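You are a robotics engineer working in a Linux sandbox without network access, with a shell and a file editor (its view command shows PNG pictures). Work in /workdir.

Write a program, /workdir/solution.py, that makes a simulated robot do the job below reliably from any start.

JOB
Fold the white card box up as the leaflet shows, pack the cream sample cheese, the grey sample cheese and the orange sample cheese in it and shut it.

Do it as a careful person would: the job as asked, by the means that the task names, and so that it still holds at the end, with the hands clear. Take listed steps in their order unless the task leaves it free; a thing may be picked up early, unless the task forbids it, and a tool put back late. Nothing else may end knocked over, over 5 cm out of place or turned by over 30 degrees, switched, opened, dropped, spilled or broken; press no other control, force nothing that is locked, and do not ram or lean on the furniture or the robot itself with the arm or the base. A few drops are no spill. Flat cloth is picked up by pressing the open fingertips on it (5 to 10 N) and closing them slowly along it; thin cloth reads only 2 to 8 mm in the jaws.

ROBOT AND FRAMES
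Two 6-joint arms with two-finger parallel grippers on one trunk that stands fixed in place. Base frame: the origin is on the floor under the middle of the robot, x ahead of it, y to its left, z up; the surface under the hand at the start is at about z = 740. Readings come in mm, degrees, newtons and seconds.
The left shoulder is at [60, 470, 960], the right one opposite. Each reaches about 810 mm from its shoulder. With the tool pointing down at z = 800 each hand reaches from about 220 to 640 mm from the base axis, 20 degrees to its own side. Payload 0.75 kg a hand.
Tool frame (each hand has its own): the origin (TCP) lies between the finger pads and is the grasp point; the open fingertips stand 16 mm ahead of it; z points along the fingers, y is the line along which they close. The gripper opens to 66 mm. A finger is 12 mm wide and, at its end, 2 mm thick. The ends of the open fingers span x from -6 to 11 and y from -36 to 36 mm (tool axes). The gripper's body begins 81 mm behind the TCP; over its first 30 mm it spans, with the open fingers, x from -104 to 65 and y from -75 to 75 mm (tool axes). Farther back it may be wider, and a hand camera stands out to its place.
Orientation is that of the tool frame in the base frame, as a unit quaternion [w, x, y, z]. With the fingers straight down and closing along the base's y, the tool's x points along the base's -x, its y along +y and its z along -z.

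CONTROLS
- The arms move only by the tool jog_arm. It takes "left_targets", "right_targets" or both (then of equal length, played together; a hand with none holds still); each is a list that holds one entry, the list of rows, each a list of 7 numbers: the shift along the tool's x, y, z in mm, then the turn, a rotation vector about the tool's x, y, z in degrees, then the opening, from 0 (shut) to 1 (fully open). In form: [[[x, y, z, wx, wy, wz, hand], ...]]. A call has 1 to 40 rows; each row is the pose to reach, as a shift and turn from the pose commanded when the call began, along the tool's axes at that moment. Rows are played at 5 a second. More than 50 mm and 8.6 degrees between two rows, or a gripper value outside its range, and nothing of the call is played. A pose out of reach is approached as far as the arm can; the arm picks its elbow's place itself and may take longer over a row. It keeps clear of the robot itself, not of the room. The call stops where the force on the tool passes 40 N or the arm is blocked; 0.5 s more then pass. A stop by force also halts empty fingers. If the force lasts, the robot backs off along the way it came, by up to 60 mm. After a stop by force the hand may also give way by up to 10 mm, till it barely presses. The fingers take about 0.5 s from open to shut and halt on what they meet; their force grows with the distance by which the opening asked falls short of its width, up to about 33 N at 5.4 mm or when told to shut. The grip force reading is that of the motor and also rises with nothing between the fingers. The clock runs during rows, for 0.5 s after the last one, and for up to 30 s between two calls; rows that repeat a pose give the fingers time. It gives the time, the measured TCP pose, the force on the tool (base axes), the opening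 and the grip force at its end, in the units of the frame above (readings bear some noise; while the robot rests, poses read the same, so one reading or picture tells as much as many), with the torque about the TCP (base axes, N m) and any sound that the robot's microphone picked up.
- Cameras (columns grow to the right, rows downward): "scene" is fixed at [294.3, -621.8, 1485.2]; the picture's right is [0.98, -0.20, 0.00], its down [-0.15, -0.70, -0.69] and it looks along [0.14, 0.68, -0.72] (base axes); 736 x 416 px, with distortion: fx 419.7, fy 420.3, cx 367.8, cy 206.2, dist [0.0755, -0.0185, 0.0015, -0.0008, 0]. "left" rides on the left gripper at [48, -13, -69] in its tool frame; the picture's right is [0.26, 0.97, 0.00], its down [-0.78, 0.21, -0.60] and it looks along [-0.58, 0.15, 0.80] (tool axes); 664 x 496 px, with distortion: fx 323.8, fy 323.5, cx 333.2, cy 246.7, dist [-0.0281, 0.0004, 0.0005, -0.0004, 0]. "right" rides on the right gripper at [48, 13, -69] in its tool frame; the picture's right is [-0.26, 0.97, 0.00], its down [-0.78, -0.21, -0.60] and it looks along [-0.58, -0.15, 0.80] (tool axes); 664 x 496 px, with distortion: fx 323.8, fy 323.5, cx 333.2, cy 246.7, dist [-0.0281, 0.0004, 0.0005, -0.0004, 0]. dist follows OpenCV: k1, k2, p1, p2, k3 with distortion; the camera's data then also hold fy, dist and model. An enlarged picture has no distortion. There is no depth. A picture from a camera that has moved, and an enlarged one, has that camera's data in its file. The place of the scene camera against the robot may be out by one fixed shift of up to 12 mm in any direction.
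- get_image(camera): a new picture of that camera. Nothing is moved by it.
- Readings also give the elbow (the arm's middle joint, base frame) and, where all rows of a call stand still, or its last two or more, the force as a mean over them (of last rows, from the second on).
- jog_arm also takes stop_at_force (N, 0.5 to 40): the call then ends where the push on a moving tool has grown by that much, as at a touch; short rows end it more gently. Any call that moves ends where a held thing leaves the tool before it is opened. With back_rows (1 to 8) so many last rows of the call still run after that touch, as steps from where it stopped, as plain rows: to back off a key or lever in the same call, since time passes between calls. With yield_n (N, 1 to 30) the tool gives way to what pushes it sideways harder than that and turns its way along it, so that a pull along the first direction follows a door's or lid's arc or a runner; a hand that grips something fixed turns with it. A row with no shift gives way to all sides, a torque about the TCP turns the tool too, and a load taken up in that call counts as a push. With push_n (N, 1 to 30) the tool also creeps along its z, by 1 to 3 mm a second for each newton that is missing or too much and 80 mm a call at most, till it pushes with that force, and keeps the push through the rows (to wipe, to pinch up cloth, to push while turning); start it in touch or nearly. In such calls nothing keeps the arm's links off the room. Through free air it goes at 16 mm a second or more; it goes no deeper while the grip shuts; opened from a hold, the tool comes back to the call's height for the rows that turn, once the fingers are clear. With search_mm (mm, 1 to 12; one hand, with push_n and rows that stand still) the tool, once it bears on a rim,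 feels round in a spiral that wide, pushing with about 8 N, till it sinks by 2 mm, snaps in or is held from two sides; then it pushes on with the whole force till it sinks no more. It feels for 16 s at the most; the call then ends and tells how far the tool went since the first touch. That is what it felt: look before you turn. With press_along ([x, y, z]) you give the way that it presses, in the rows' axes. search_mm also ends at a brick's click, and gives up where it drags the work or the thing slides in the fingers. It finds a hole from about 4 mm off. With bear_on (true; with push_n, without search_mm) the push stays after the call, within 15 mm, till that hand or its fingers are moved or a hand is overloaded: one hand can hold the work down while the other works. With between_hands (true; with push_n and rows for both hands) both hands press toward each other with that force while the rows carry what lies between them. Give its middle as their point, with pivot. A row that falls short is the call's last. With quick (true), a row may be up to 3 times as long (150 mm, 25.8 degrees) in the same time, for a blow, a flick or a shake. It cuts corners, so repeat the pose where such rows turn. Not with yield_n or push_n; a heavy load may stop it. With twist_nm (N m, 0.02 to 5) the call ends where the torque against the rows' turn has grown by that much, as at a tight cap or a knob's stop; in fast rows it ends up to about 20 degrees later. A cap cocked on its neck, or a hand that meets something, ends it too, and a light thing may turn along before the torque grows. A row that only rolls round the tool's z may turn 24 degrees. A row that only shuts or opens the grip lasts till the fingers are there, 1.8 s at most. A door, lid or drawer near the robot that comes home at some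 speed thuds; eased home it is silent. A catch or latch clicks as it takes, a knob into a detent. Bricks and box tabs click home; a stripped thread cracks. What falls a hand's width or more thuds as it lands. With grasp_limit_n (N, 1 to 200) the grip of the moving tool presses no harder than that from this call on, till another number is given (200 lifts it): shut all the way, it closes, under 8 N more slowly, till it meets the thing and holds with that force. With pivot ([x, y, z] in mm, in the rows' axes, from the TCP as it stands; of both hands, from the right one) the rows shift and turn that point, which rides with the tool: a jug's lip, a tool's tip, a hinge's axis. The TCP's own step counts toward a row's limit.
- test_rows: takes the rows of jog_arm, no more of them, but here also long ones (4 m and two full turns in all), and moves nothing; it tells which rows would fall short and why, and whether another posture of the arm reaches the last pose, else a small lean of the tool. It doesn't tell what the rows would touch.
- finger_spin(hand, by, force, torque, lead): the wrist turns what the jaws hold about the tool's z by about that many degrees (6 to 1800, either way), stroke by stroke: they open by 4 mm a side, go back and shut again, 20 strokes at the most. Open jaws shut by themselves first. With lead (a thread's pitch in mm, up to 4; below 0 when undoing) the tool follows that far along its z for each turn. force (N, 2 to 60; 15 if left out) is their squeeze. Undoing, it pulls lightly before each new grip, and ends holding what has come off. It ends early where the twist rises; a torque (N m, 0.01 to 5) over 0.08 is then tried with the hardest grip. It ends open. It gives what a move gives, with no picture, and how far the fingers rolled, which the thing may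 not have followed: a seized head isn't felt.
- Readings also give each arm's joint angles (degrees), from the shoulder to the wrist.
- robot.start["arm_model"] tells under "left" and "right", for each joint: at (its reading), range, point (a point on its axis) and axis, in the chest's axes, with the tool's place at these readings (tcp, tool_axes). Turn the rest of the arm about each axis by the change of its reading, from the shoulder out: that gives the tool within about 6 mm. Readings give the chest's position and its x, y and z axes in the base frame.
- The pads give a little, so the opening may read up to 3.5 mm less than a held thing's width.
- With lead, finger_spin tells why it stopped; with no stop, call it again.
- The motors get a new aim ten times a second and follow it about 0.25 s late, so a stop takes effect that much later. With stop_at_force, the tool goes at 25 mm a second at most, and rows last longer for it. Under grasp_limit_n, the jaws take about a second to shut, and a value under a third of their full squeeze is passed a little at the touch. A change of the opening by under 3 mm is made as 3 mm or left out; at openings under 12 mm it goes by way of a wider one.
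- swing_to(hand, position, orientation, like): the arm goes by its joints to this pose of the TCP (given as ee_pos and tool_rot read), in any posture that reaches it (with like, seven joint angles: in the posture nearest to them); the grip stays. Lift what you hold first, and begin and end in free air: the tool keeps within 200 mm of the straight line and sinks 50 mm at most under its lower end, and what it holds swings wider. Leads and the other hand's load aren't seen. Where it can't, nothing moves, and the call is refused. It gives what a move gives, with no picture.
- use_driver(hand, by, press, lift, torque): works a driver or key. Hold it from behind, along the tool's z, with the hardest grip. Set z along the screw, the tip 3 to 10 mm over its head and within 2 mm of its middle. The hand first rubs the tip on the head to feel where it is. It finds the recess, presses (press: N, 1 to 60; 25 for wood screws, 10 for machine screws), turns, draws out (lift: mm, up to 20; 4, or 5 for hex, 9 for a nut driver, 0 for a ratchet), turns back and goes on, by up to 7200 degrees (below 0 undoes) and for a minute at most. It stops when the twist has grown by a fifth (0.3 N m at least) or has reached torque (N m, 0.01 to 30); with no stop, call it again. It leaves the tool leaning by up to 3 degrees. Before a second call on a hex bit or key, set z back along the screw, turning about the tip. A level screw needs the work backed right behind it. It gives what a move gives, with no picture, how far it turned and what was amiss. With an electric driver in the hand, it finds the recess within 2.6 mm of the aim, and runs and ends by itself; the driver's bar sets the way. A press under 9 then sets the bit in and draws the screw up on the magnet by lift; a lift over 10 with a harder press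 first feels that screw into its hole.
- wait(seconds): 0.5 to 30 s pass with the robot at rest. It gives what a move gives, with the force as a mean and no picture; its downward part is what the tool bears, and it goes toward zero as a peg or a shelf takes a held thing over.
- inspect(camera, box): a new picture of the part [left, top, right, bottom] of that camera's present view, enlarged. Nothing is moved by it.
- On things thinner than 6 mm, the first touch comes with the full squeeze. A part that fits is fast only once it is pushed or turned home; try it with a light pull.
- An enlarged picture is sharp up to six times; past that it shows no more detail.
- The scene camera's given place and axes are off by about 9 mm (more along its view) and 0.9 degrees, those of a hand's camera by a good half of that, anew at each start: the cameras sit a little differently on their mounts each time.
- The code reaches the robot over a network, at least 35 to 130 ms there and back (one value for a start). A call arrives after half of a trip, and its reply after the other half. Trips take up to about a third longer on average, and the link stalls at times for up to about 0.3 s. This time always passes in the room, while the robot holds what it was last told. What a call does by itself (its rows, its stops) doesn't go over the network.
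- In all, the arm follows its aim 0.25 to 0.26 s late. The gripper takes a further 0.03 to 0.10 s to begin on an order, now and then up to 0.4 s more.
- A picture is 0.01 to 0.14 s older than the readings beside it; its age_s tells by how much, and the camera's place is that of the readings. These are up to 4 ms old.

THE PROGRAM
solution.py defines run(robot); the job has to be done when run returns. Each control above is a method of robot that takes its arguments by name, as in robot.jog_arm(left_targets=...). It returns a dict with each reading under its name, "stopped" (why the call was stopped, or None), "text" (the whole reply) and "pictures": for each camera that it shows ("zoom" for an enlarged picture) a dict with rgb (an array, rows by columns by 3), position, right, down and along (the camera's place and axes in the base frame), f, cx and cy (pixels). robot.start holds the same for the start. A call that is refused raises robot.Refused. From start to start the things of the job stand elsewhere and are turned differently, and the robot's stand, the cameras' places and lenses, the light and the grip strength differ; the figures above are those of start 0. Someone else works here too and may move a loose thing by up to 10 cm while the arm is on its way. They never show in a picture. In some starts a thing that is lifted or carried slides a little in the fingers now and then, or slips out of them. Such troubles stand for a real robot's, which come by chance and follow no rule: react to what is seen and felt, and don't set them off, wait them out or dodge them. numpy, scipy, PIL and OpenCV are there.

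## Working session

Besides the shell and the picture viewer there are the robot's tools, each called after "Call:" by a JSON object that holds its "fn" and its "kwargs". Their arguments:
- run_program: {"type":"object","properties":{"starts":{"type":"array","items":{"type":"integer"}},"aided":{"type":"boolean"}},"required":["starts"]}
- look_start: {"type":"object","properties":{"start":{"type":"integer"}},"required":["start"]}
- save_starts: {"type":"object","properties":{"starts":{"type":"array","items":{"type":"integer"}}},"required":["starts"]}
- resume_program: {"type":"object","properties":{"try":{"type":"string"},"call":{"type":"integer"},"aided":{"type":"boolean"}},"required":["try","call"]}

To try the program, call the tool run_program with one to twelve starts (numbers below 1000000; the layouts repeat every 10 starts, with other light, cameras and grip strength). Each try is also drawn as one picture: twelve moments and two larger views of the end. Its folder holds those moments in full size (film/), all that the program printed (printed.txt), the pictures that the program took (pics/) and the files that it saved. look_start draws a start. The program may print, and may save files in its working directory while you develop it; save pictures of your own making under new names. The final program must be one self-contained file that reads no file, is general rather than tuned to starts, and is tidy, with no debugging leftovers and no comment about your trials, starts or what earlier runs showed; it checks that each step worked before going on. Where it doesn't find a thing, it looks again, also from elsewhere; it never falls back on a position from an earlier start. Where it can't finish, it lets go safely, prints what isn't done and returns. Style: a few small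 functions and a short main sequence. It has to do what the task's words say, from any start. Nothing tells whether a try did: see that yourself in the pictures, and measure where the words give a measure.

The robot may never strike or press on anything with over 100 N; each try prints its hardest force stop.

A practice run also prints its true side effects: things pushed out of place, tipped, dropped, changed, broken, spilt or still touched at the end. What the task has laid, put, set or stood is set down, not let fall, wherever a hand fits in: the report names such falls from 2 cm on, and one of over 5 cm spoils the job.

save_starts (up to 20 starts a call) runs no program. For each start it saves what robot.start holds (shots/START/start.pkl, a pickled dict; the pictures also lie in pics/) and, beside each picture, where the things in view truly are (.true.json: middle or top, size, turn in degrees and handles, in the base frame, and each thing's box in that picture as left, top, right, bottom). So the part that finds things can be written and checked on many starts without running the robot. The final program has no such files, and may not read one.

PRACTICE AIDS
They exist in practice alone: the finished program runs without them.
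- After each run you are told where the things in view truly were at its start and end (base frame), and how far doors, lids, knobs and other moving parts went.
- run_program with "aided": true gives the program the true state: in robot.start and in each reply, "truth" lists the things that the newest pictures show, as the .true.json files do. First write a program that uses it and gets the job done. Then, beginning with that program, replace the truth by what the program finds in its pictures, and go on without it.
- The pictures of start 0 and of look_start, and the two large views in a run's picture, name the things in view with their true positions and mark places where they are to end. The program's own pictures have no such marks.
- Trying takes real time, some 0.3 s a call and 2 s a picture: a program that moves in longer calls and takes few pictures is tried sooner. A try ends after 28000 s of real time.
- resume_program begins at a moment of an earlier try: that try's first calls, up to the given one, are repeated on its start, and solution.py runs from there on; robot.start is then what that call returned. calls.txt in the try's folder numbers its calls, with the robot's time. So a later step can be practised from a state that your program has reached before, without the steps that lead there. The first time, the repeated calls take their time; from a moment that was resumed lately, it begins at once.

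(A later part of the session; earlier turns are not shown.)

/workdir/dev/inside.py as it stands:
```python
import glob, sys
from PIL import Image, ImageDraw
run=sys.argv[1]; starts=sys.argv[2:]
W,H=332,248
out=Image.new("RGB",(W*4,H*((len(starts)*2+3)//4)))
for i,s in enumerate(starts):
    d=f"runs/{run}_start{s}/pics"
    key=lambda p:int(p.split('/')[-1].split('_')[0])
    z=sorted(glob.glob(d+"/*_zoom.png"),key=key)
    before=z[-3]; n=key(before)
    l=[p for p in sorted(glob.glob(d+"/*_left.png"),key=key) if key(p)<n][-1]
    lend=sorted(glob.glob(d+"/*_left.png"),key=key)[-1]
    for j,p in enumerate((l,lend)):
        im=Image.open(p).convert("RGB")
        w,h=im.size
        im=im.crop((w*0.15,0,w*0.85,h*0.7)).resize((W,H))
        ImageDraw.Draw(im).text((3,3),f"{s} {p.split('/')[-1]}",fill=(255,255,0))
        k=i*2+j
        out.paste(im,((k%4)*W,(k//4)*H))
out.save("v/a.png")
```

Call:
{"fn": "run_program", "kwargs": {"starts": [410,411,412,413,414,415,416,417,418,419]}}

```text
start 410: the program ran to its end; ended at 1507 s after 670 calls; force stops 0; side effects: none; picture: runs/078_start410/film.png
truly, at the start (base frame, mm): white card box middle [449.0, 17.0, 741.0], turned 172.0 degrees; cream sample cheese middle [337.0, 265.0, 759.0], turned 144.0 degrees; white card box inside top [448.0, 15.0, 743.0], turned 172.0 degrees; grey sample cheese middle [674.0, 209.0, 758.0], turned 148.0 degrees; orange sample cheese middle [491.0, 255.0, 757.0], turned -140.0 degrees; white card box right back ear middle [334.0, -74.0, 741.0], turned to 0.0 degrees (shut 90.0, open 0.0); white card box right side middle [348.0, 31.0, 741.0], turned to -0.0 degrees (shut 90.0, open 0.0); white card box right lid wing middle [330.0, -179.0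, 741.0], turned to 0.0 degrees (shut 90.0, open 0.0); white card box back wall middle [434.0, -89.0, 741.0], turned to -0.0 degrees (shut 90.0, open 0.0); white card box right front ear middle [363.0, 137.0, 741.0], turned to -0.0 degrees (shut 90.0, open 0.0); white card box inner wall middle [471.0, 177.0, 741.0], turned to 0.0 degrees (shut 90.0, open 0.0); white card box wall top middle [467.0, 149.0, 741.0], turned to -0.0 degrees (shut 90.0, open 0.0); white card box lid middle [420.0, -189.0, 741.0], turned to 0.0 degrees (shut 90.0, open 0.0); white card box front wall middle [463.0, 122.0, 741.0], turned to -0.0 degrees (shut 90.0, open 0.0); white card box left back ear middle [534.0, -102.0, 741.0], turned to 0.0 degrees (shut 90.0, open 0.0); white card box left side middle [549.0, 3.0, 741.0], turned to -0.0 degrees (shut 90.0, open 0.0)
truly, at the end (base frame, mm): white card box wall top middle [403.0, 103.0, 791.0], turned to 83.9 degrees (shut 90.0, open 0.0); white card box front wall middle [402.0, 106.0, 766.0], turned to 89.4 degrees (shut 90.0, open 0.0); white card box inner wall middle [403.0, 99.0, 767.0], turned to 95.2 degrees (shut 90.0, open 0.0); white card box lid flap middle [403.0, 95.0, 764.0], turned to 85.0 degrees (shut 90.0, open 0.0); white card box right side middle [328.0, 22.0, 766.0], turned to 89.7 degrees (shut 90.0, open 0.0); white card box right lid wing middle [334.0, 18.0, 768.0], turned to 92.5 degrees (shut 90.0, open 0.0); white card box lid middle [405.0, 17.0, 787.0], turned to 94.8 degrees (shut 90.0, open 0.0); white card box left lid wing middle [476.0, 22.0, 768.0], turned to 93.4 degrees (shut 90.0, open 0.0); white card box left side middle [481.0, 27.0, 766.0], turned to 89.7 degrees (shut 90.0, open 0.0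); white card box right back ear middle [358.0, -55.0, 766.0], turned to 90.7 degrees (shut 90.0, open 0.0); white card box back wall middle [407.0, -58.0, 766.0], turned to 87.7 degrees (shut 90.0, open 0.0)
truly, parts that move: white card box right back ear turns from 90 (shut) to 0 (open) degrees: 0 at the start, -30.2 to 172 on the way, 90.7 at the end; white card box right side turns from 90 (shut) to 0 (open) degrees: -0 at the start, -0 to 147.2 on the way, 89.7 at the end; white card box right lid wing turns from 90 (shut) to 0 (open) degrees: 0 at the start, 0 to 160.1 on the way, 92.5 at the end; white card box back wall turns from 90 (shut) to 0 (open) degrees: -0 at the start, -1.3 to 90.5 on the way, 87.7 at the end; white card box right front ear turns from 90 (shut) to 0 (open) degrees: -0 at the start, -30.2 to 155.9 on the way, 89.6 at the end; white card box inner wall turns from 90 (shut) to 0 (open) degrees: 0 at the start, -0.3 to 108.7 on the way, 95.2 at the end; white card box wall top turns from 90 (shut) to 0 (open) degrees: -0 at the start, -0 to 116.5 on the way, 83.9 at the end; white card box lid turns from 90 (shut) to 0 (open) degrees: 0 at the start, -0.4 to 94.8 on the way, 94.8 at the end
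The box is folded, packed and shut.

start 411: the program ran to its end; ended at 1373 s after 629 calls; force stops 0; side effects: none; picture: runs/078_start411/film.png
truly, at the start (base frame, mm): white card box middle [393.0, -31.0, 741.0], turned 175.0 degrees; cream sample cheese middle [346.0, 221.0, 759.0], turned -56.0 degrees; white card box inside top [393.0, -32.0, 743.0], turned 175.0 degrees; grey sample cheese middle [591.0, 218.0, 758.0], turned 105.0 degrees; orange sample cheese middle [614.0, 326.0, 757.0], turned -135.0 degrees; white card box right side middle [292.0, -22.0, 741.0], turned to -0.0 degrees (shut 90.0, open 0.0); white card box inner wall middle [407.0, 130.0, 741.0], turned to 0.0 degrees (shut 90.0, open 0.0); white card box right front ear middle [302.0, 85.0, 741.0], turned to -0.0 degrees (shut 90.0, open 0.0); white card box right back ear middle [284.0, -127.0, 741.0], turned to 0.0 degrees (shut 90.0, open 0.0); white card box wall top middle [405.0, 103.0, 741.0], turned to -0.0 degrees (shut 90.0, open 0.0); white card box front wall middle [402.0, 75.0, 741.0], turned to -0.0 degrees (shut 90.0, open 0.0); white card box back wall middle [384.0, -137.0, 741.0], turned to -0.0 degrees (shut 90.0, open 0.0); white card box left side middle [494.0, -39.0, 741.0], turned to -0.0 degrees (shut 90.0, open 0.0); white card box left front ear middle [503.0, 68.0, 741.0], turned to -0.0 degrees (shut 90.0, open 0.0); white card box right lid wing middle [285.0, -233.0, 741.0], turned to 0.0 degrees (shut 90.0, open 0.0); white card box left back ear middle [485.0, -145.0, 741.0], turned to 0.0 degrees (shut 90.0, open 0.0)
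truly, at the end (base frame, mm): white card box wall top middle [393.0, 107.0, 790.0], turned to 90.8 degrees (shut 90.0, open 0.0); white card box front wall middle [393.0, 110.0, 766.0], turned to 89.4 degrees (shut 90.0, open 0.0); white card box inner wall middle [394.0, 103.0, 766.0], turned to 88.3 degrees (shut 90.0, open 0.0); white card box lid flap middle [394.0, 98.0, 764.0], turned to 84.9 degrees (shut 90.0, open 0.0); white card box right side middle [323.0, 22.0, 766.0], turned to 89.7 degrees (shut 90.0, open 0.0); white card box right lid wing middle [330.0, 18.0, 768.0], turned to 93.2 degrees (shut 90.0, open 0.0); white card box lid middle [400.0, 21.0, 787.0], turned to 94.8 degrees (shut 90.0, open 0.0); white card box left lid wing middle [471.0, 30.0, 768.0], turned to 92.9 degrees (shut 90.0, open 0.0); white card box left side middle [476.0, 35.0, 766.0], turned to 89.7 degrees (shut 90.0, open 0.0); white card box right back ear middle [357.0, -53.0, 766.0], turned to 90.0 degrees (shut 90.0, open 0.0); white card box back wall middle [407.0, -54.0, 766.0], turned to 87.6 degrees (shut 90.0, open 0.0)
truly, parts that move: white card box right side turns from 90 (shut) to 0 (open) degrees: -0 at the start, -0 to 147.1 on the way, 89.7 at the end; white card box inner wall turns from 90 (shut) to 0 (open) degrees: 0 at the start, -0.4 to 103.3 on the way, 88.3 at the end; white card box right front ear turns from 90 (shut) to 0 (open) degrees: -0 at the start, -29.8 to 157.4 on the way, 89.6 at the end; white card box right back ear turns from 90 (shut) to 0 (open) degrees: 0 at the start, -29.8 to 172 on the way, 90 at the end; white card box wall top turns from 90 (shut) to 0 (open) degrees: -0 at the start, -0 to 111.8 on the way, 90.8 at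 the end; white card box front wall turns from 90 (shut) to 0 (open) degrees: -0 at the start, -0.1 to 91.5 on the way, 89.4 at the end; white card box back wall turns from 90 (shut) to 0 (open) degrees: -0 at the start, -1.3 to 90.6 on the way, 87.6 at the end; white card box left side turns from 90 (shut) to 0 (open) degrees: -0 at the start, -0 to 141.6 on the way, 89.7 at the end
The box is folded, packed and shut.

start 412: the program ran to its end; ended at 1523 s after 592 calls; force stops 0; side effects: none; picture: runs/078_start412/film.png
truly, at the start (base frame, mm): white card box middle [441.0, 24.0, 741.0], turned -162.0 degrees; cream sample cheese middle [352.0, 282.0, 759.0], turned 102.0 degrees; white card box inside top [442.0, 23.0, 743.0], turned -162.0 degrees; grey sample cheese middle [445.0, 251.0, 758.0], turned -130.0 degrees; orange sample cheese middle [605.0, 263.0, 757.0], turned -51.0 degrees; white card box right side middle [345.0, -7.0, 741.0], turned to -0.0 degrees (shut 90.0, open 0.0); white card box right back ear middle [378.0, -108.0, 741.0], turned to 0.0 degrees (shut 90.0, open 0.0); white card box right front ear middle [312.0, 95.0, 741.0], turned to -0.0 degrees (shut 90.0, open 0.0); white card box back wall middle [474.0, -77.0, 741.0], turned to -0.0 degrees (shut 90.0, open 0.0); white card box front wall middle [408.0, 125.0, 741.0], turned to -0.0 degrees (shut 90.0, open 0.0); white card box wall top middle [400.0, 152.0, 741.0], turned to -0.0 degrees (shut 90.0, open 0.0); white card box right lid wing middle [421.0, -204.0, 741.0], turned to 0.0 degrees (shut 90.0, open 0.0); white card box inner wall middle [391.0, 178.0, 741.0], turned to 0.0 degrees (shut 90.0, open 0.0); white card box left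 side middle [537.0, 56.0, 741.0], turned to -0.0 degrees (shut 90.0, open 0.0); white card box lid middle [506.0, -173.0, 741.0], turned to 0.0 degrees (shut 90.0, open 0.0); white card box left back ear middle [570.0, -45.0, 741.0], turned to 0.0 degrees (shut 90.0, open 0.0)
truly, at the end (base frame, mm): white card box right back ear middle [353.0, -48.0, 766.0], turned to 90.7 degrees (shut 90.0, open 0.0); white card box back wall middle [402.0, -51.0, 766.0], turned to 87.7 degrees (shut 90.0, open 0.0); white card box right lid wing middle [329.0, 25.0, 768.0], turned to 94.1 degrees (shut 90.0, open 0.0); white card box lid middle [399.0, 25.0, 787.0], turned to 94.7 degrees (shut 90.0, open 0.0); white card box right side middle [323.0, 29.0, 766.0], turned to 89.7 degrees (shut 90.0, open 0.0); white card box left lid wing middle [470.0, 29.0, 768.0], turned to 93.4 degrees (shut 90.0, open 0.0); white card box left side middle [476.0, 34.0, 766.0], turned to 89.7 degrees (shut 90.0, open 0.0); white card box wall top middle [397.0, 110.0, 791.0], turned to 88.7 degrees (shut 90.0, open 0.0); white card box lid flap middle [397.0, 102.0, 764.0], turned to 85.0 degrees (shut 90.0, open 0.0); white card box inner wall middle [397.0, 106.0, 766.0], turned to 90.5 degrees (shut 90.0, open 0.0); white card box front wall middle [397.0, 114.0, 766.0], turned to 89.4 degrees (shut 90.0, open 0.0)
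truly, parts that move: white card box right side turns from 90 (shut) to 0 (open) degrees: -0 at the start, -0 to 146.2 on the way, 89.7 at the end; white card box right back ear turns from 90 (shut) to 0 (open) degrees: 0 at the start, -27.9 to 172 on the way, 90.7 at the end; white card box right front ear turns from 90 (shut) to 0 (open) degrees: -0 at the start, -27.9 to 157.3 on the way, 89.6 at the end; white card box back wall turns from 90 (shut) to 0 (open) degrees: -0 at the start, -0.7 to 90.5 on the way, 87.7 at the end; white card box front wall turns from 90 (shut) to 0 (open) degrees: -0 at the start, -0.1 to 92.6 on the way, 89.4 at the end; white card box wall top turns from 90 (shut) to 0 (open) degrees: -0 at the start, -0 to 115.8 on the way, 88.7 at the end; white card box right lid wing turns from 90 (shut) to 0 (open) degrees: 0 at the start, 0 to 162.5 on the way, 94.1 at the end; white card box inner wall turns from 90 (shut) to 0 (open) degrees: 0 at the start, -0.2 to 107.5 on the way, 90.5 at the end
The box is folded, packed and shut.

start 413: the program ran to its end; ended at 1374 s after 612 calls; force stops 0; side effects: none; picture: runs/078_start413/film.png
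truly, at the start (base frame, mm): white card box middle [489.0, -54.0, 741.0], turned 177.0 degrees; cream sample cheese middle [584.0, 215.0, 759.0], turned 175.0 degrees; white card box inside top [489.0, -56.0, 743.0], turned 177.0 degrees; grey sample cheese middle [468.0, 230.0, 758.0], turned -5.0 degrees; orange sample cheese middle [588.0, 322.0, 757.0], turned 119.0 degrees; white card box right side middle [388.0, -49.0, 741.0], turned to -0.0 degrees (shut 90.0, open 0.0); white card box right back ear middle [382.0, -154.0, 741.0], turned to 0.0 degrees (shut 90.0, open 0.0); white card box right front ear middle [394.0, 59.0, 741.0], turned to -0.0 degrees (shut 90.0, open 0.0); white card box inner wall middle [498.0, 107.0, 741.0], turned to 0.0 degrees (shut 90.0, open 0.0); white card box wall top middle [496.0, 80.0, 741.0], turned to -0.0 degrees (shut 90.0, open 0.0); white card box front wall middle [495.0, 52.0, 741.0], turned to -0.0 degrees (shut 90.0, open 0.0); white card box back wall middle [483.0, -160.0, 741.0], turned to -0.0 degrees (shut 90.0, open 0.0); white card box right lid wing middle [387.0, -259.0, 741.0], turned to 0.0 degrees (shut 90.0, open 0.0); white card box lid middle [478.0, -261.0, 741.0], turned to 0.0 degrees (shut 90.0, open 0.0); white card box left front ear middle [596.0, 48.0, 741.0], turned to -0.0 degrees (shut 90.0, open 0.0); white card box left side middle [590.0, -60.0, 741.0], turned to -0.0 degrees (shut 90.0, open 0.0)
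truly, at the end (base frame, mm): white card box middle [392.0, 26.0, 741.0], turned -175.0 degrees; white card box wall top middle [386.0, 104.0, 791.0], turned to 89.7 degrees (shut 90.0, open 0.0); white card box front wall middle [385.0, 107.0, 766.0], turned to 89.4 degrees (shut 90.0, open 0.0); white card box inner wall middle [386.0, 100.0, 766.0], turned to 90.0 degrees (shut 90.0, open 0.0); white card box lid flap middle [386.0, 96.0, 764.0], turned to 84.3 degrees (shut 90.0, open 0.0); white card box right side middle [316.0, 19.0, 766.0], turned to 89.7 degrees (shut 90.0, open 0.0); white card box right lid wing middle [322.0, 15.0, 768.0], turned to 92.4 degrees (shut 90.0, open 0.0); white card box lid middle [393.0, 19.0, 787.0], turned to 94.8 degrees (shut 90.0, open 0.0); white card box left lid wing middle [463.0, 27.0, 768.0], turned to 95.0 degrees (shut 90.0, open 0.0); white card box left side middle [469.0, 32.0, 766.0], turned to 90.1 degrees (shut 90.0, open 0.0); white card box right back ear middle [350.0, -57.0, 766.0], turned to 90.0 degrees (shut 90.0, open 0.0); white card box back wall middle [400.0, -57.0, 766.0], turned to 87.6 degrees (shut 90.0, open 0.0)
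truly, parts that move: white card box right side turns from 90 (shut) to 0 (open) degrees: -0 at the start, -0 to 146.6 on the way, 89.7 at the end; white card box right back ear turns from 90 (shut) to 0 (open) degrees: 0 at the start, -27.9 to 172 on the way, 90 at the end; white card box right front ear turns from 90 (shut) to 0 (open) degrees: -0 at the start, -27.9 to 155.9 on the way, 89.6 at the end; white card box inner wall turns from 90 (shut) to 0 (open) degrees: 0 at the start, -0.2 to 109.2 on the way, 90 at the end; white card box wall top turns from 90 (shut) to 0 (open) degrees: -0 at the start, -0 to 109.1 on the way, 89.7 at the end; white card box front wall turns from 90 (shut) to 0 (open) degrees: -0 at the start, -0.2 to 92.3 on the way, 89.4 at the end; white card box back wall turns from 90 (shut) to 0 (open) degrees: -0 at the start, -1.3 to 90.6 on the way, 87.6 at the end; white card box right lid wing turns from 90 (shut) to 0 (open) degrees: 0 at the start, 0 to 160 on the way, 92.4 at the end
Hitch: the arm was stopped: stopped in row 11 (left hand): the held thing left the tool; the commanded pose is now the measured one
The box is folded, packed and shut.

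start 414: the program ran to its end; ended at 1426 s after 647 calls; force stops 0; side effects: none; picture: runs/078_start414/film.png
truly, at the start (base frame, mm): white card box middle [446.0, 40.0, 741.0], turned 177.0 degrees; cream sample cheese middle [622.0, 210.0, 759.0], turned 12.0 degrees; white card box inside top [446.0, 39.0, 743.0], turned 177.0 degrees; grey sample cheese middle [498.0, 277.0, 758.0], turned 162.0 degrees; orange sample cheese middle [295.0, 308.0, 757.0], turned 56.0 degrees; white card box right side middle [345.0, 46.0, 741.0], turned to -0.0 degrees (shut 90.0, open 0.0); white card box right back ear middle [339.0, -59.0, 741.0], turned to 0.0 degrees (shut 90.0, open 0.0); white card box right front ear middle [352.0, 154.0, 741.0], turned to -0.0 degrees (shut 90.0, open 0.0); white card box back wall middle [440.0, -66.0, 741.0], turned to -0.0 degrees (shut 90.0, open 0.0); white card box right lid wing middle [343.0, -164.0, 741.0], turned to 0.0 degrees (shut 90.0, open 0.0); white card box front wall middle [453.0, 147.0, 741.0], turned to -0.0 degrees (shut 90.0, open 0.0); white card box lid middle [434.0, -167.0, 741.0], turned to 0.0 degrees (shut 90.0, open 0.0); white card box wall top middle [454.0, 174.0, 741.0], turned to -0.0 degrees (shut 90.0, open 0.0); white card box inner wall middle [456.0, 202.0, 741.0], turned to 0.0 degrees (shut 90.0, open 0.0); white card box left side middle [547.0, 34.0, 741.0], turned to -0.0 degrees (shut 90.0, open 0.0); white card box left back ear middle [541.0, -71.0, 741.0], turned to 0.0 degrees (shut 90.0, open 0.0)
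truly, at the end (base frame, mm): white card box middle [403.0, 33.0, 741.0], turned -174.0 degrees; white card box wall top middle [394.0, 111.0, 790.0], turned to 91.0 degrees (shut 90.0, open 0.0); white card box front wall middle [394.0, 114.0, 766.0], turned to 89.4 degrees (shut 90.0, open 0.0); white card box inner wall middle [395.0, 107.0, 766.0], turned to 88.2 degrees (shut 90.0, open 0.0); white card box lid flap middle [395.0, 103.0, 764.0], turned to 84.9 degrees (shut 90.0, open 0.0); white card box right side middle [327.0, 25.0, 766.0], turned to 89.7 degrees (shut 90.0, open 0.0); white card box right lid wing middle [332.0, 21.0, 768.0], turned to 92.4 degrees (shut 90.0, open 0.0); white card box lid middle [404.0, 26.0, 787.0], turned to 94.8 degrees (shut 90.0, open 0.0); white card box left lid wing middle [473.0, 36.0, 768.0], turned to 94.4 degrees (shut 90.0, open 0.0); white card box left side middle [479.0, 41.0, 766.0], turned to 89.7 degrees (shut 90.0, open 0.0); white card box right back ear middle [362.0, -50.0, 766.0], turned to 89.8 degrees (shut 90.0, open 0.0); white card box back wall middle [412.0, -49.0, 766.0], turned to 87.6 degrees (shut 90.0, open 0.0)
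truly, parts that move: white card box right side turns from 90 (shut) to 0 (open) degrees: -0 at the start, -0 to 146.4 on the way, 89.7 at the end; white card box right back ear turns from 90 (shut) to 0 (open) degrees: 0 at the start, -27.9 to 172 on the way, 89.8 at the end; white card box right front ear turns from 90 (shut) to 0 (open) degrees: -0 at the start, -27.9 to 156 on the way, 89.6 at the end; white card box back wall turns from 90 (shut) to 0 (open) degrees: -0 at the start, -1.2 to 90.5 on the way, 87.6 at the end; white card box right lid wing turns from 90 (shut) to 0 (open) degrees: 0 at the start, 0 to 160.1 on the way, 92.4 at the end; white card box front wall turns from 90 (shut) to 0 (open) degrees: -0 at the start, -0.2 to 91.5 on the way, 89.4 at the end; white card box lid turns from 90 (shut) to 0 (open) degrees: 0 at the start, -0.3 to 94.8 on the way, 94.8 at the end; white card box wall top turns from 90 (shut) to 0 (open) degrees: -0 at the start, -0 to 111.7 on the way, 91 at the end
The box is folded, packed and shut.

start 415: the program ran to its end; ended at 1343 s after 596 calls; force stops 0; side effects: none; picture: runs/078_start415/film.png
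truly, at the start (base frame, mm): white card box middle [462.0, -30.0, 741.0], turned -177.0 degrees; cream sample cheese middle [390.0, 253.0, 759.0], turned 162.0 degrees; white card box inside top [463.0, -31.0, 743.0], turned -177.0 degrees; grey sample cheese middle [682.0, 186.0, 758.0], turned -177.0 degrees; orange sample cheese middle [561.0, 280.0, 757.0], turned -148.0 degrees; white card box inner wall middle [455.0, 132.0, 741.0], turned to 0.0 degrees (shut 90.0, open 0.0); white card box wall top middle [456.0, 104.0, 741.0], turned to -0.0 degrees (shut 90.0, open 0.0); white card box right side middle [361.0, -34.0, 741.0], turned to -0.0 degrees (shut 90.0, open 0.0); white card box front wall middle [457.0, 77.0, 741.0], turned to -0.0 degrees (shut 90.0, open 0.0); white card box right back ear middle [367.0, -140.0, 741.0], turned to 0.0 degrees (shut 90.0, open 0.0); white card box left front ear middle [558.0, 83.0, 741.0], turned to -0.0 degrees (shut 90.0, open 0.0); white card box right front ear middle [356.0, 73.0, 741.0], turned to -0.0 degrees (shut 90.0, open 0.0); white card box back wall middle [468.0, -136.0, 741.0], turned to -0.0 degrees (shut 90.0, open 0.0); white card box right lid wing middle [382.0, -244.0, 741.0], turned to 0.0 degrees (shut 90.0, open 0.0); white card box lid middle [472.0, -237.0, 741.0], turned to 0.0 degrees (shut 90.0, open 0.0); white card box left side middle [564.0, -25.0, 741.0], turned to -0.0 degrees (shut 90.0, open 0.0)
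truly, at the end (base frame, mm): white card box wall top middle [406.0, 107.0, 791.0], turned to 88.2 degrees (shut 90.0, open 0.0); white card box front wall middle [406.0, 110.0, 766.0], turned to 89.4 degrees (shut 90.0, open 0.0); white card box inner wall middle [406.0, 103.0, 767.0], turned to 91.1 degrees (shut 90.0, open 0.0); white card box lid flap middle [407.0, 99.0, 764.0], turned to 84.7 degrees (shut 90.0, open 0.0); white card box right side middle [331.0, 28.0, 766.0], turned to 89.7 degrees (shut 90.0, open 0.0); white card box right lid wing middle [336.0, 23.0, 768.0], turned to 91.3 degrees (shut 90.0, open 0.0); white card box lid middle [407.0, 22.0, 787.0], turned to 94.8 degrees (shut 90.0, open 0.0); white card box left lid wing middle [477.0, 25.0, 768.0], turned to 95.4 degrees (shut 90.0, open 0.0); white card box left side middle [484.0, 29.0, 766.0], turned to 89.7 degrees (shut 90.0, open 0.0); white card box right back ear middle [359.0, -50.0, 766.0], turned to 89.7 degrees (shut 90.0, open 0.0); white card box back wall middle [408.0, -54.0, 766.0], turned to 87.6 degrees (shut 90.0, open 0.0)
truly, parts that move: white card box inner wall turns from 90 (shut) to 0 (open) degrees: 0 at the start, -0.2 to 107.8 on the way, 91.1 at the end; white card box wall top turns from 90 (shut) to 0 (open) degrees: -0 at the start, -0 to 108.2 on the way, 88.2 at the end; white card box right side turns from 90 (shut) to 0 (open) degrees: -0 at the start, -0 to 144.8 on the way, 89.7 at the end; white card box front wall turns from 90 (shut) to 0 (open) degrees: -0 at the start, -0.2 to 93.3 on the way, 89.4 at the end; white card box right back ear turns from 90 (shut) to 0 (open) degrees: 0 at the start, -24.3 to 172 on the way, 89.7 at the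 end; white card box left front ear turns from 90 (shut) to 0 (open) degrees: -0 at the start, -10.7 to 157.4 on the way, 89.6 at the end; white card box right front ear turns from 90 (shut) to 0 (open) degrees: -0 at the start, -24.3 to 156.6 on the way, 89.6 at the end; white card box back wall turns from 90 (shut) to 0 (open) degrees: -0 at the start, -1.2 to 90.5 on the way, 87.6 at the end
The box is folded, packed and shut.

start 416: the program ran to its end; ended at 1349 s after 614 calls; force stops 0; side effects: none; picture: runs/078_start416/film.png
truly, at the start (base frame, mm): white card box middle [419.0, -2.0, 741.0], turned 167.0 degrees; cream sample cheese middle [378.0, 280.0, 759.0], turned 163.0 degrees; white card box inside top [419.0, -4.0, 743.0], turned 167.0 degrees; grey sample cheese middle [663.0, 274.0, 758.0], turned -3.0 degrees; orange sample cheese middle [462.0, 252.0, 757.0], turned -78.0 degrees; white card box right back ear middle [298.0, -84.0, 741.0], turned to 0.0 degrees (shut 90.0, open 0.0); white card box right side middle [320.0, 19.0, 741.0], turned to -0.0 degrees (shut 90.0, open 0.0); white card box inner wall middle [454.0, 155.0, 741.0], turned to 0.0 degrees (shut 90.0, open 0.0); white card box back wall middle [396.0, -106.0, 741.0], turned to -0.0 degrees (shut 90.0, open 0.0); white card box wall top middle [448.0, 128.0, 741.0], turned to -0.0 degrees (shut 90.0, open 0.0); white card box right front ear middle [344.0, 124.0, 741.0], turned to -0.0 degrees (shut 90.0, open 0.0); white card box right lid wing middle [285.0, -188.0, 741.0], turned to 0.0 degrees (shut 90.0, open 0.0); white card box front wall middle [442.0, 101.0, 741.0], turned to -0.0 degrees (shut 90.0, open 0.0); white card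 box lid middle [374.0, -205.0, 741.0], turned to -0.0 degrees (shut 90.0, open 0.0); white card box left back ear middle [495.0, -128.0, 741.0], turned to 0.0 degrees (shut 90.0, open 0.0); white card box left side middle [518.0, -24.0, 741.0], turned to -0.0 degrees (shut 90.0, open 0.0)
truly, at the end (base frame, mm): white card box middle [405.0, 28.0, 741.0], turned -176.0 degrees; white card box wall top middle [400.0, 106.0, 791.0], turned to 89.6 degrees (shut 90.0, open 0.0); white card box front wall middle [400.0, 109.0, 766.0], turned to 89.4 degrees (shut 90.0, open 0.0); white card box inner wall middle [400.0, 102.0, 766.0], turned to 89.6 degrees (shut 90.0, open 0.0); white card box lid flap middle [400.0, 98.0, 764.0], turned to 84.9 degrees (shut 90.0, open 0.0); white card box right side middle [329.0, 23.0, 766.0], turned to 89.7 degrees (shut 90.0, open 0.0); white card box right lid wing middle [334.0, 18.0, 768.0], turned to 91.7 degrees (shut 90.0, open 0.0); white card box lid middle [406.0, 21.0, 787.0], turned to 94.8 degrees (shut 90.0, open 0.0); white card box left lid wing middle [476.0, 28.0, 768.0], turned to 93.5 degrees (shut 90.0, open 0.0); white card box left side middle [482.0, 33.0, 766.0], turned to 89.7 degrees (shut 90.0, open 0.0); white card box right back ear middle [361.0, -54.0, 766.0], turned to 89.6 degrees (shut 90.0, open 0.0); white card box back wall middle [411.0, -55.0, 766.0], turned to 87.6 degrees (shut 90.0, open 0.0)
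truly, parts that move: white card box right back ear turns from 90 (shut) to 0 (open) degrees: 0 at the start, -27.9 to 172 on the way, 89.6 at the end; white card box right side turns from 90 (shut) to 0 (open) degrees: -0 at the start, -0 to 146.3 on the way, 89.7 at the end; white card box inner wall turns from 90 (shut) to 0 (open) degrees: 0 at the start, -0.3 to 102.6 on the way, 89.6 at the end; white card box back wall turns from 90 (shut) to 0 (open) degrees: -0 at the start, -1.1 to 90.5 on the way, 87.6 at the end; white card box wall top turns from 90 (shut) to 0 (open) degrees: -0 at the start, -0 to 113.4 on the way, 89.6 at the end; white card box right front ear turns from 90 (shut) to 0 (open) degrees: -0 at the start, -27.9 to 156.8 on the way, 89.6 at the end; white card box right lid wing turns from 90 (shut) to 0 (open) degrees: 0 at the start, 0 to 159.1 on the way, 91.7 at the end; white card box front wall turns from 90 (shut) to 0 (open) degrees: -0 at the start, -0.2 to 91.5 on the way, 89.4 at the end
The box is folded, packed and shut.

start 417: the program ran to its end; ended at 1436 s after 601 calls; force stops 0; side effects: none; picture: runs/078_start417/film.png
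truly, at the start (base frame, mm): white card box middle [481.0, -2.0, 741.0], turned -180.0 degrees; cream sample cheese middle [505.0, 284.0, 759.0], turned 179.0 degrees; white card box inside top [481.0, -4.0, 743.0], turned -180.0 degrees; grey sample cheese middle [418.0, 259.0, 758.0], turned -172.0 degrees; orange sample cheese middle [584.0, 308.0, 757.0], turned 104.0 degrees; white card box right side middle [380.0, -3.0, 741.0], turned to -0.0 degrees (shut 90.0, open 0.0); white card box right back ear middle [380.0, -108.0, 741.0], turned to 0.0 degrees (shut 90.0, open 0.0); white card box right front ear middle [379.0, 105.0, 741.0], turned to -0.0 degrees (shut 90.0, open 0.0); white card box back wall middle [481.0, -109.0, 741.0], turned to -0.0 degrees (shut 90.0, open 0.0); white card box right lid wing middle [391.0, -213.0, 741.0], turned to 0.0 degrees (shut 90.0, open 0.0); white card box front wall middle [481.0, 104.0, 741.0], turned to -0.0 degrees (shut 90.0, open 0.0); white card box wall top middle [480.0, 132.0, 741.0], turned to -0.0 degrees (shut 90.0, open 0.0); white card box lid middle [481.0, -210.0, 741.0], turned to 0.0 degrees (shut 90.0, open 0.0); white card box inner wall middle [480.0, 159.0, 741.0], turned to 0.0 degrees (shut 90.0, open 0.0); white card box left side middle [582.0, -2.0, 741.0], turned to -0.0 degrees (shut 90.0, open 0.0); white card box left back ear middle [582.0, -108.0, 741.0], turned to 0.0 degrees (shut 90.0, open 0.0)
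truly, at the end (base frame, mm): white card box middle [402.0, 30.0, 741.0], turned -177.0 degrees; white card box wall top middle [398.0, 109.0, 791.0], turned to 90.5 degrees (shut 90.0, open 0.0); white card box front wall middle [398.0, 112.0, 766.0], turned to 89.4 degrees (shut 90.0, open 0.0); white card box inner wall middle [398.0, 105.0, 766.0], turned to 89.4 degrees (shut 90.0, open 0.0); white card box lid flap middle [398.0, 101.0, 764.0], turned to 84.1 degrees (shut 90.0, open 0.0); white card box right side middle [326.0, 26.0, 766.0], turned to 89.7 degrees (shut 90.0, open 0.0); white card box right lid wing middle [331.0, 22.0, 768.0], turned to 90.3 degrees (shut 90.0, open 0.0); white card box lid middle [403.0, 23.0, 787.0], turned to 94.8 degrees (shut 90.0, open 0.0); white card box left side middle [479.0, 34.0, 766.0], turned to 89.7 degrees (shut 90.0, open 0.0); white card box right back ear middle [358.0, -51.0, 766.0], turned to 89.6 degrees (shut 90.0, open 0.0); white card box back wall middle [407.0, -52.0, 766.0], turned to 87.6 degrees (shut 90.0, open 0.0)
truly, parts that move: white card box right side turns from 90 (shut) to 0 (open) degrees: -0 at the start, -0 to 148.3 on the way, 89.7 at the end; white card box right back ear turns from 90 (shut) to 0 (open) degrees: 0 at the start, -35.2 to 172 on the way, 89.6 at the end; white card box right front ear turns from 90 (shut) to 0 (open) degrees: -0 at the start, -35.2 to 155 on the way, 89.6 at the end; white card box back wall turns from 90 (shut) to 0 (open) degrees: -0 at the start, -1.3 to 90.6 on the way, 87.6 at the end; white card box right lid wing turns from 90 (shut) to 0 (open) degrees: 0 at the start, -1.1 to 156.5 on the way, 90.3 at the end; white card box front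 wall turns from 90 (shut) to 0 (open) degrees: -0 at the start, -0.1 to 92 on the way, 89.4 at the end; white card box wall top turns from 90 (shut) to 0 (open) degrees: -0 at the start, -0 to 113.6 on the way, 90.5 at the end; white card box lid turns from 90 (shut) to 0 (open) degrees: 0 at the start, -1.4 to 94.8 on the way, 94.8 at the end
The box is folded, packed and shut.

start 418: the program ran to its end; ended at 1312 s after 573 calls; force stops 0; side effects: none; picture: runs/078_start418/film.png
truly, at the start (base frame, mm): white card box middle [337.0, -13.0, 741.0], turned -179.0 degrees; cream sample cheese middle [378.0, 218.0, 759.0], turned 98.0 degrees; white card box inside top [337.0, -14.0, 743.0], turned -179.0 degrees; grey sample cheese middle [610.0, 309.0, 758.0], turned -74.0 degrees; orange sample cheese middle [464.0, 221.0, 757.0], turned 34.0 degrees; white card box right side middle [235.0, -14.0, 741.0], turned to -0.0 degrees (shut 90.0, open 0.0); white card box right back ear middle [237.0, -120.0, 741.0], turned to 0.0 degrees (shut 90.0, open 0.0); white card box back wall middle [338.0, -119.0, 741.0], turned to -0.0 degrees (shut 90.0, open 0.0); white card box right front ear middle [234.0, 93.0, 741.0], turned to -0.0 degrees (shut 90.0, open 0.0); white card box front wall middle [335.0, 94.0, 741.0], turned to -0.0 degrees (shut 90.0, open 0.0); white card box wall top middle [334.0, 122.0, 741.0], turned to -0.0 degrees (shut 90.0, open 0.0); white card box left side middle [438.0, -11.0, 741.0], turned to -0.0 degrees (shut 90.0, open 0.0); white card box inner wall middle [334.0, 149.0, 741.0], turned to 0.0 degrees (shut 90.0, open 0.0); white card box left back ear middle [439.0, -117.0, 741.0], turned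 to 0.0 degrees (shut 90.0, open 0.0); white card box left front ear middle [436.0, 97.0, 741.0], turned to -0.0 degrees (shut 90.0, open 0.0); white card box right lid wing middle [249.0, -225.0, 741.0], turned to 0.0 degrees (shut 90.0, open 0.0)
truly, at the end (base frame, mm): white card box wall top middle [401.0, 102.0, 791.0], turned to 85.1 degrees (shut 90.0, open 0.0); white card box front wall middle [401.0, 105.0, 766.0], turned to 89.4 degrees (shut 90.0, open 0.0); white card box inner wall middle [401.0, 98.0, 767.0], turned to 94.1 degrees (shut 90.0, open 0.0); white card box lid flap middle [402.0, 94.0, 764.0], turned to 84.9 degrees (shut 90.0, open 0.0); white card box right side middle [327.0, 22.0, 766.0], turned to 89.6 degrees (shut 90.0, open 0.0); white card box right lid wing middle [332.0, 17.0, 768.0], turned to 91.1 degrees (shut 90.0, open 0.0); white card box lid middle [404.0, 17.0, 787.0], turned to 94.7 degrees (shut 90.0, open 0.0); white card box left lid wing middle [474.0, 21.0, 768.0], turned to 93.3 degrees (shut 90.0, open 0.0); white card box left side middle [480.0, 26.0, 766.0], turned to 89.7 degrees (shut 90.0, open 0.0); white card box right back ear middle [356.0, -56.0, 766.0], turned to 89.9 degrees (shut 90.0, open 0.0); white card box back wall middle [405.0, -59.0, 766.0], turned to 87.7 degrees (shut 90.0, open 0.0)
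truly, parts that move: white card box right side turns from 90 (shut) to 0 (open) degrees: -0 at the start, -0 to 145.9 on the way, 89.6 at the end; white card box right back ear turns from 90 (shut) to 0 (open) degrees: 0 at the start, -27.3 to 172 on the way, 89.9 at the end; white card box back wall turns from 90 (shut) to 0 (open) degrees: -0 at the start, -1.2 to 90.6 on the way, 87.7 at the end; white card box right front ear turns from 90 (shut) to 0 (open) degrees: -0 at the start, -27.4 to 155.7 on the way, 89.6 at the end; white card box front wall turns from 90 (shut) to 0 (open) degrees: -0 at the start, -0.1 to 92.5 on the way, 89.4 at the end; white card box wall top turns from 90 (shut) to 0 (open) degrees: -0 at the start, -0 to 107.5 on the way, 85.1 at the end; white card box left side turns from 90 (shut) to 0 (open) degrees: -0 at the start, -0 to 139.6 on the way, 89.7 at the end; white card box inner wall turns from 90 (shut) to 0 (open) degrees: 0 at the start, -0.4 to 109 on the way, 94.1 at the end
The box is folded, packed and shut.

start 419: the program ran to its end; ended at 1322 s after 602 calls; force stops 0; side effects: none; picture: runs/078_start419/film.png
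truly, at the start (base frame, mm): white card box middle [486.0, 1.0, 741.0], turned 165.0 degrees; cream sample cheese middle [492.0, 331.0, 759.0], turned -89.0 degrees; white card box inside top [485.0, -1.0, 743.0], turned 165.0 degrees; grey sample cheese middle [405.0, 250.0, 758.0], turned 52.0 degrees; orange sample cheese middle [536.0, 220.0, 757.0], turned 2.0 degrees; white card box right back ear middle [361.0, -75.0, 741.0], turned to 0.0 degrees (shut 90.0, open 0.0); white card box right side middle [388.0, 27.0, 741.0], turned to -0.0 degrees (shut 90.0, open 0.0); white card box right lid wing middle [343.0, -179.0, 741.0], turned to 0.0 degrees (shut 90.0, open 0.0); white card box back wall middle [458.0, -102.0, 741.0], turned to -0.0 degrees (shut 90.0, open 0.0); white card box lid middle [432.0, -199.0, 741.0], turned to 0.0 degrees (shut 90.0, open 0.0); white card box right front ear middle [416.0, 131.0, 741.0], turned to -0.0 degrees (shut 90.0, open 0.0); white card box left back ear middle [556.0, -128.0, 741.0], turned to 0.0 degrees (shut 90.0, open 0.0); white card box lid flap middle [406.0, -292.0, 741.0], turned to 0.0 degrees (shut 90.0, open 0.0); white card box left lid wing middle [518.0, -226.0, 741.0], turned to 0.0 degrees (shut 90.0, open 0.0); white card box front wall middle [514.0, 103.0, 741.0], turned to -0.0 degrees (shut 90.0, open 0.0); white card box left side middle [583.0, -26.0, 741.0], turned to -0.0 degrees (shut 90.0, open 0.0)
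truly, at the end (base frame, mm): white card box wall top middle [409.0, 102.0, 791.0], turned to 89.6 degrees (shut 90.0, open 0.0); white card box front wall middle [409.0, 105.0, 766.0], turned to 89.4 degrees (shut 90.0, open 0.0); white card box inner wall middle [409.0, 98.0, 766.0], turned to 89.7 degrees (shut 90.0, open 0.0); white card box lid flap middle [409.0, 94.0, 764.0], turned to 84.7 degrees (shut 90.0, open 0.0); white card box right side middle [334.0, 23.0, 766.0], turned to 89.7 degrees (shut 90.0, open 0.0); white card box right lid wing middle [339.0, 18.0, 768.0], turned to 92.1 degrees (shut 90.0, open 0.0); white card box lid middle [410.0, 16.0, 787.0], turned to 94.8 degrees (shut 90.0, open 0.0); white card box left side middle [487.0, 24.0, 766.0], turned to 89.7 degrees (shut 90.0, open 0.0); white card box back wall middle [411.0, -59.0, 766.0], turned to 87.6 degrees (shut 90.0, open 0.0)
truly, parts that move: white card box right back ear turns from 90 (shut) to 0 (open) degrees: 0 at the start, -27.6 to 172 on the way, 90.2 at the end; white card box right side turns from 90 (shut) to 0 (open) degrees: -0 at the start, -0 to 146 on the way, 89.7 at the end; white card box right lid wing turns from 90 (shut) to 0 (open) degrees: 0 at the start, 0 to 159.7 on the way, 92.1 at the end; white card box back wall turns from 90 (shut) to 0 (open) degrees: -0 at the start, -1.1 to 90.6 on the way, 87.6 at the end; white card box lid turns from 90 (shut) to 0 (open) degrees: 0 at the start, -0.3 to 94.8 on the way, 94.8 at the end; white card box right front ear turns from 90 (shut) to 0 (open) degrees: -0 at the start, -27.7 to 155.5 on the way, 89.6 at the end; white card box left back ear turns from 90 (shut) to 0 (open) degrees: 0 at the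 start, -18.4 to 172 on the way, 90 at the end; white card box lid flap turns from 90 (shut) to 0 (open) degrees: 0 at the start, 0 to 115.2 on the way, 84.7 at the end
The box is folded, packed and shut.
```

```bash
cd /workdir; python dev/inside.py 078 410 411 412 413 414 415 416 417 418 419; cp v/a.png v/b.png
cat > dev/seq.py <<'EOF'
import sys,itertools
rows=[l.split() for l in open(f'/workdir/runs/{sys.argv[1]}/calls.txt') if l[0].isdigit()]
out=[]
for k,g in itertools.groupby(rows,key=lambda r:r[3]):
    g=list(g)
    if k=='jog_arm' and len(g)>=4 or k=='wait': out.append(f"{k[0]}{len(g)}@{g[0][0]}")
print(sys.argv[1][-3:],*out)
EOF
for s in 410 411 413 414 418; do python dev/seq.py 078_start$s; done; ls runs/078_start413/pics | grep png | tail -48 | tr '\n' ' '
```

```text
410 j4@69 j4@87 j7@105 w1@118 j4@119 j4@137 j7@155 w1@168 j4@169 j9@187 j9@210 j9@233 j9@256 j8@279 j4@295 w1@299 j4@300 j4@318 j4@336 j4@355 w1@359 j4@360 j4@378 w1@382 w1@390 j4@391 j19@409 j4@442 j12@460 w1@478 j4@479 j7@497 w1@510 j4@511 j7@529 w1@542 j4@543 j4@561 w1@565 j5@566 j6@589 j6@611 j6@631 j7@651 w1@658
411 j4@69 j12@87 w1@105 j4@106 j4@124 j7@142 w1@155 j4@156 j9@174 j9@197 j9@220 j9@243 j8@266 j4@282 w1@286 j4@287 j4@305 w1@309 w1@317 j4@318 j19@336 j4@369 j12@387 w1@405 j4@406 j4@424 j7@442 w1@455 j4@456 j7@474 w1@487 j4@488 j4@506 w1@510 j5@511 j6@534 j6@568 j6@590 j7@610 w1@617
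413 j4@63 j7@81 w1@94 j4@95 j7@113 w1@126 j4@127 j9@145 j4@168 j9@186 j9@209 j9@232 j8@255 j4@271 w1@275 j4@276 j4@294 w1@298 w1@306 j4@307 j21@325 j4@360 j12@378 w1@396 j4@397 j7@415 w1@428 j4@429 j7@447 w1@460 j4@461 j4@479 w1@483 j5@484 j6@529 j6@549 j6@573 j7@593 w1@600
414 j4@65 j4@83 j12@101 w1@119 j4@120 j4@138 j7@156 w1@169 j4@170 j9@188 j9@211 j9@234 j9@257 j8@280 j4@296 w1@300 j4@301 j4@319 w1@323 w1@331 j4@332 j21@350 j4@385 j17@403 w1@426 j4@427 j4@445 j12@463 w1@481 j4@482 j17@500 w1@523 j4@524 j4@542 w1@546 j5@547 j6@568 j6@588 j6@608 j7@628 w1@635
418 j4@63 j7@81 w1@94 j4@95 j12@113 w1@131 j4@132 j9@150 j9@173 j9@196 j9@219 j8@242 j4@258 w1@262 j4@263 j4@281 w1@285 w1@293 j4@294 j21@312 j4@347 j7@365 w1@378 j4@379 j12@397 w1@415 j4@416 j7@434 w1@447 j4@448 j4@466 w1@470 j5@471 j6@490 j6@512 j6@534 j7@554 w1@561
523_zoom.png 524_left.png 525_right.png 537_left.png 538_right.png 540_left.png 541_right.png 543_zoom.png 549_left.png 551_left.png 553_left.png 562_left.png 563_right.png 565_left.png 566_right.png 568_zoom.png 573_left.png 575_left.png 577_left.png 585_left.png 586_right.png 588_left.png 589_right.png 591_zoom.png 596_left.png 598_left.png 605_left.png 606_right.png 608_left.png 609_right.png 612_zoom.png 617_left.png 619_left.png 621_left.png 623_left.png 630_left.png 631_right.png 633_left.png 634_right.png 636_zoom.png 642_zoom.png 643_left.png 644_right.png 655_left.png 656_right.png 658_left.png 659_right.png 661_zoom.png 
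```

View /workdir/v/b.png

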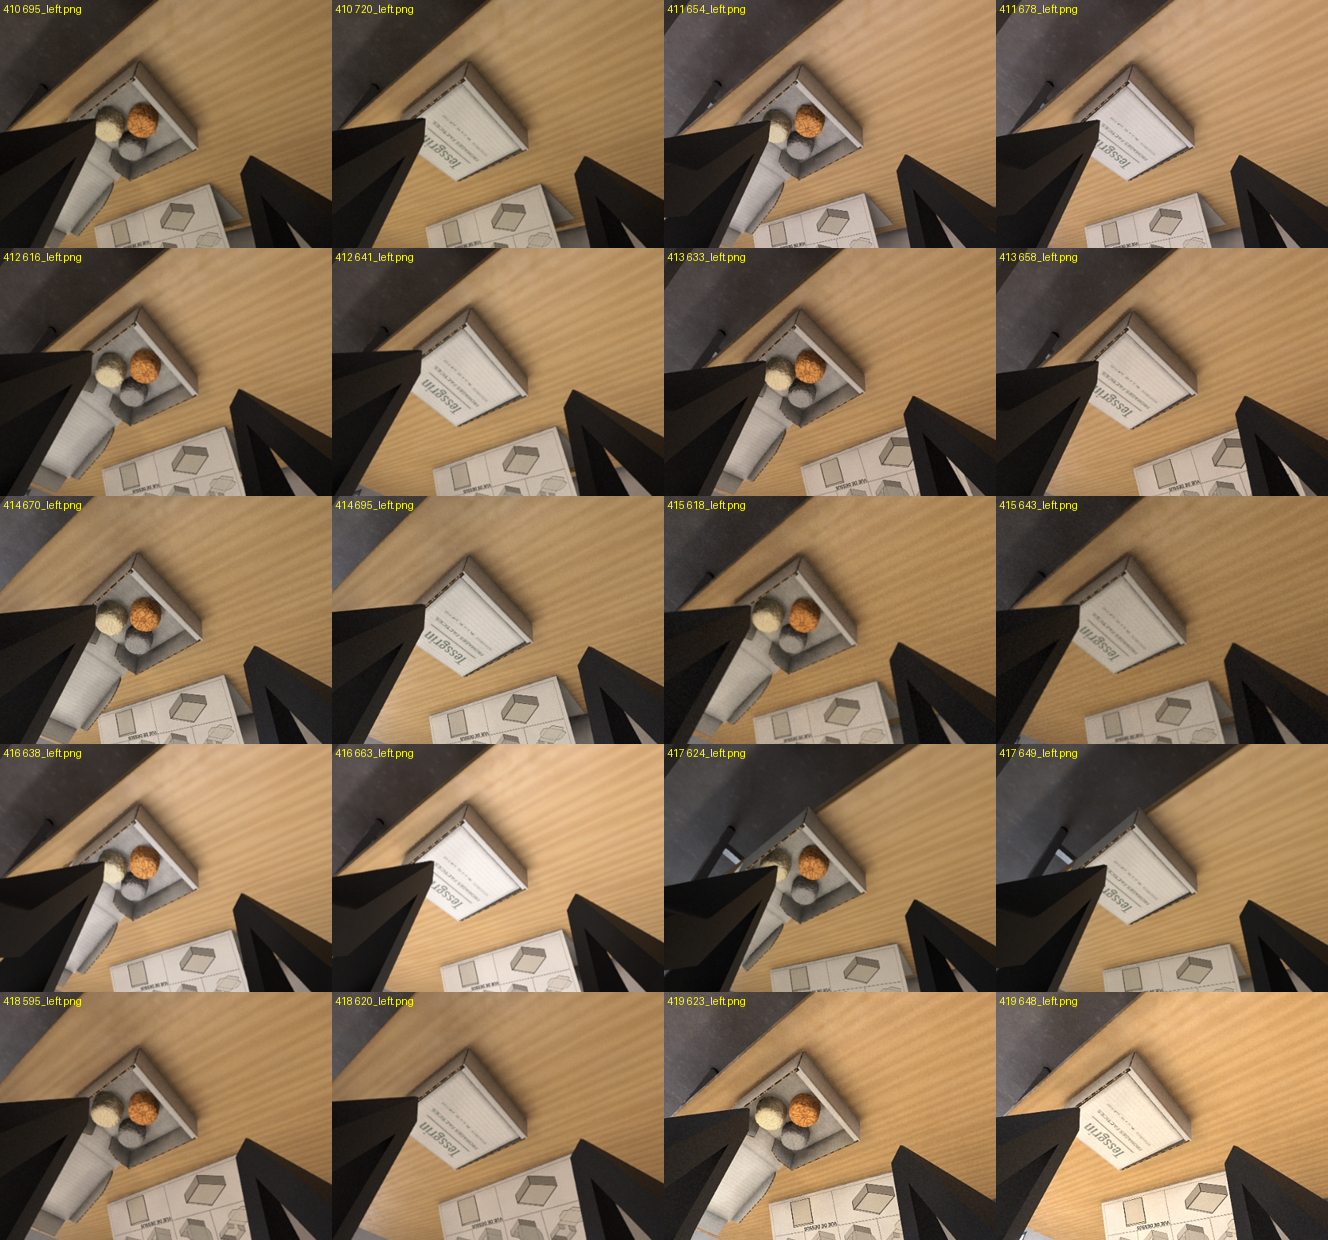

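```bash
cd /workdir && cmp solution.py old/solution_v2.py && echo SAME && wc -l solution.py && python -m py_compile solution.py && echo COMPILES && grep -nE "open\(|pickle|imwrite|truth|\.save\(|np\.load" solution.py; for d in runs/078_start41*; do echo "== $d"; cat $d/printed.txt; done; ls runs/078_start413/pics | awk -F_ '$1>=535 && $1<=600' | tr '\n' ' '
```

```text
SAME
1475 solution.py
COMPILES
== runs/078_start410
The box is folded, packed and shut.
== runs/078_start411
The box is folded, packed and shut.
== runs/078_start412
The box is folded, packed and shut.
== runs/078_start413
Hitch: the arm was stopped: stopped in row 11 (left hand): the held thing left the tool; the commanded pose is now the measured one
The box is folded, packed and shut.
== runs/078_start414
The box is folded, packed and shut.
== runs/078_start415
The box is folded, packed and shut.
== runs/078_start416
The box is folded, packed and shut.
== runs/078_start417
The box is folded, packed and shut.
== runs/078_start418
The box is folded, packed and shut.
== runs/078_start419
The box is folded, packed and shut.
537_left.json 537_left.png 538_right.json 538_right.png 540_left.json 540_left.png 541_right.json 541_right.png 543_zoom.json 543_zoom.png 549_left.json 549_left.png 551_left.json 551_left.png 553_left.json 553_left.png 562_left.json 562_left.png 563_right.json 563_right.png 565_left.json 565_left.png 566_right.json 566_right.png 568_zoom.json 568_zoom.png 573_left.json 573_left.png 575_left.json 575_left.png 577_left.json 577_left.png 585_left.json 585_left.png 586_right.json 586_right.png 588_left.json 588_left.png 589_right.json 589_right.png 591_zoom.json 591_zoom.png 596_left.json 596_left.png 598_left.json 598_left.png 
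```

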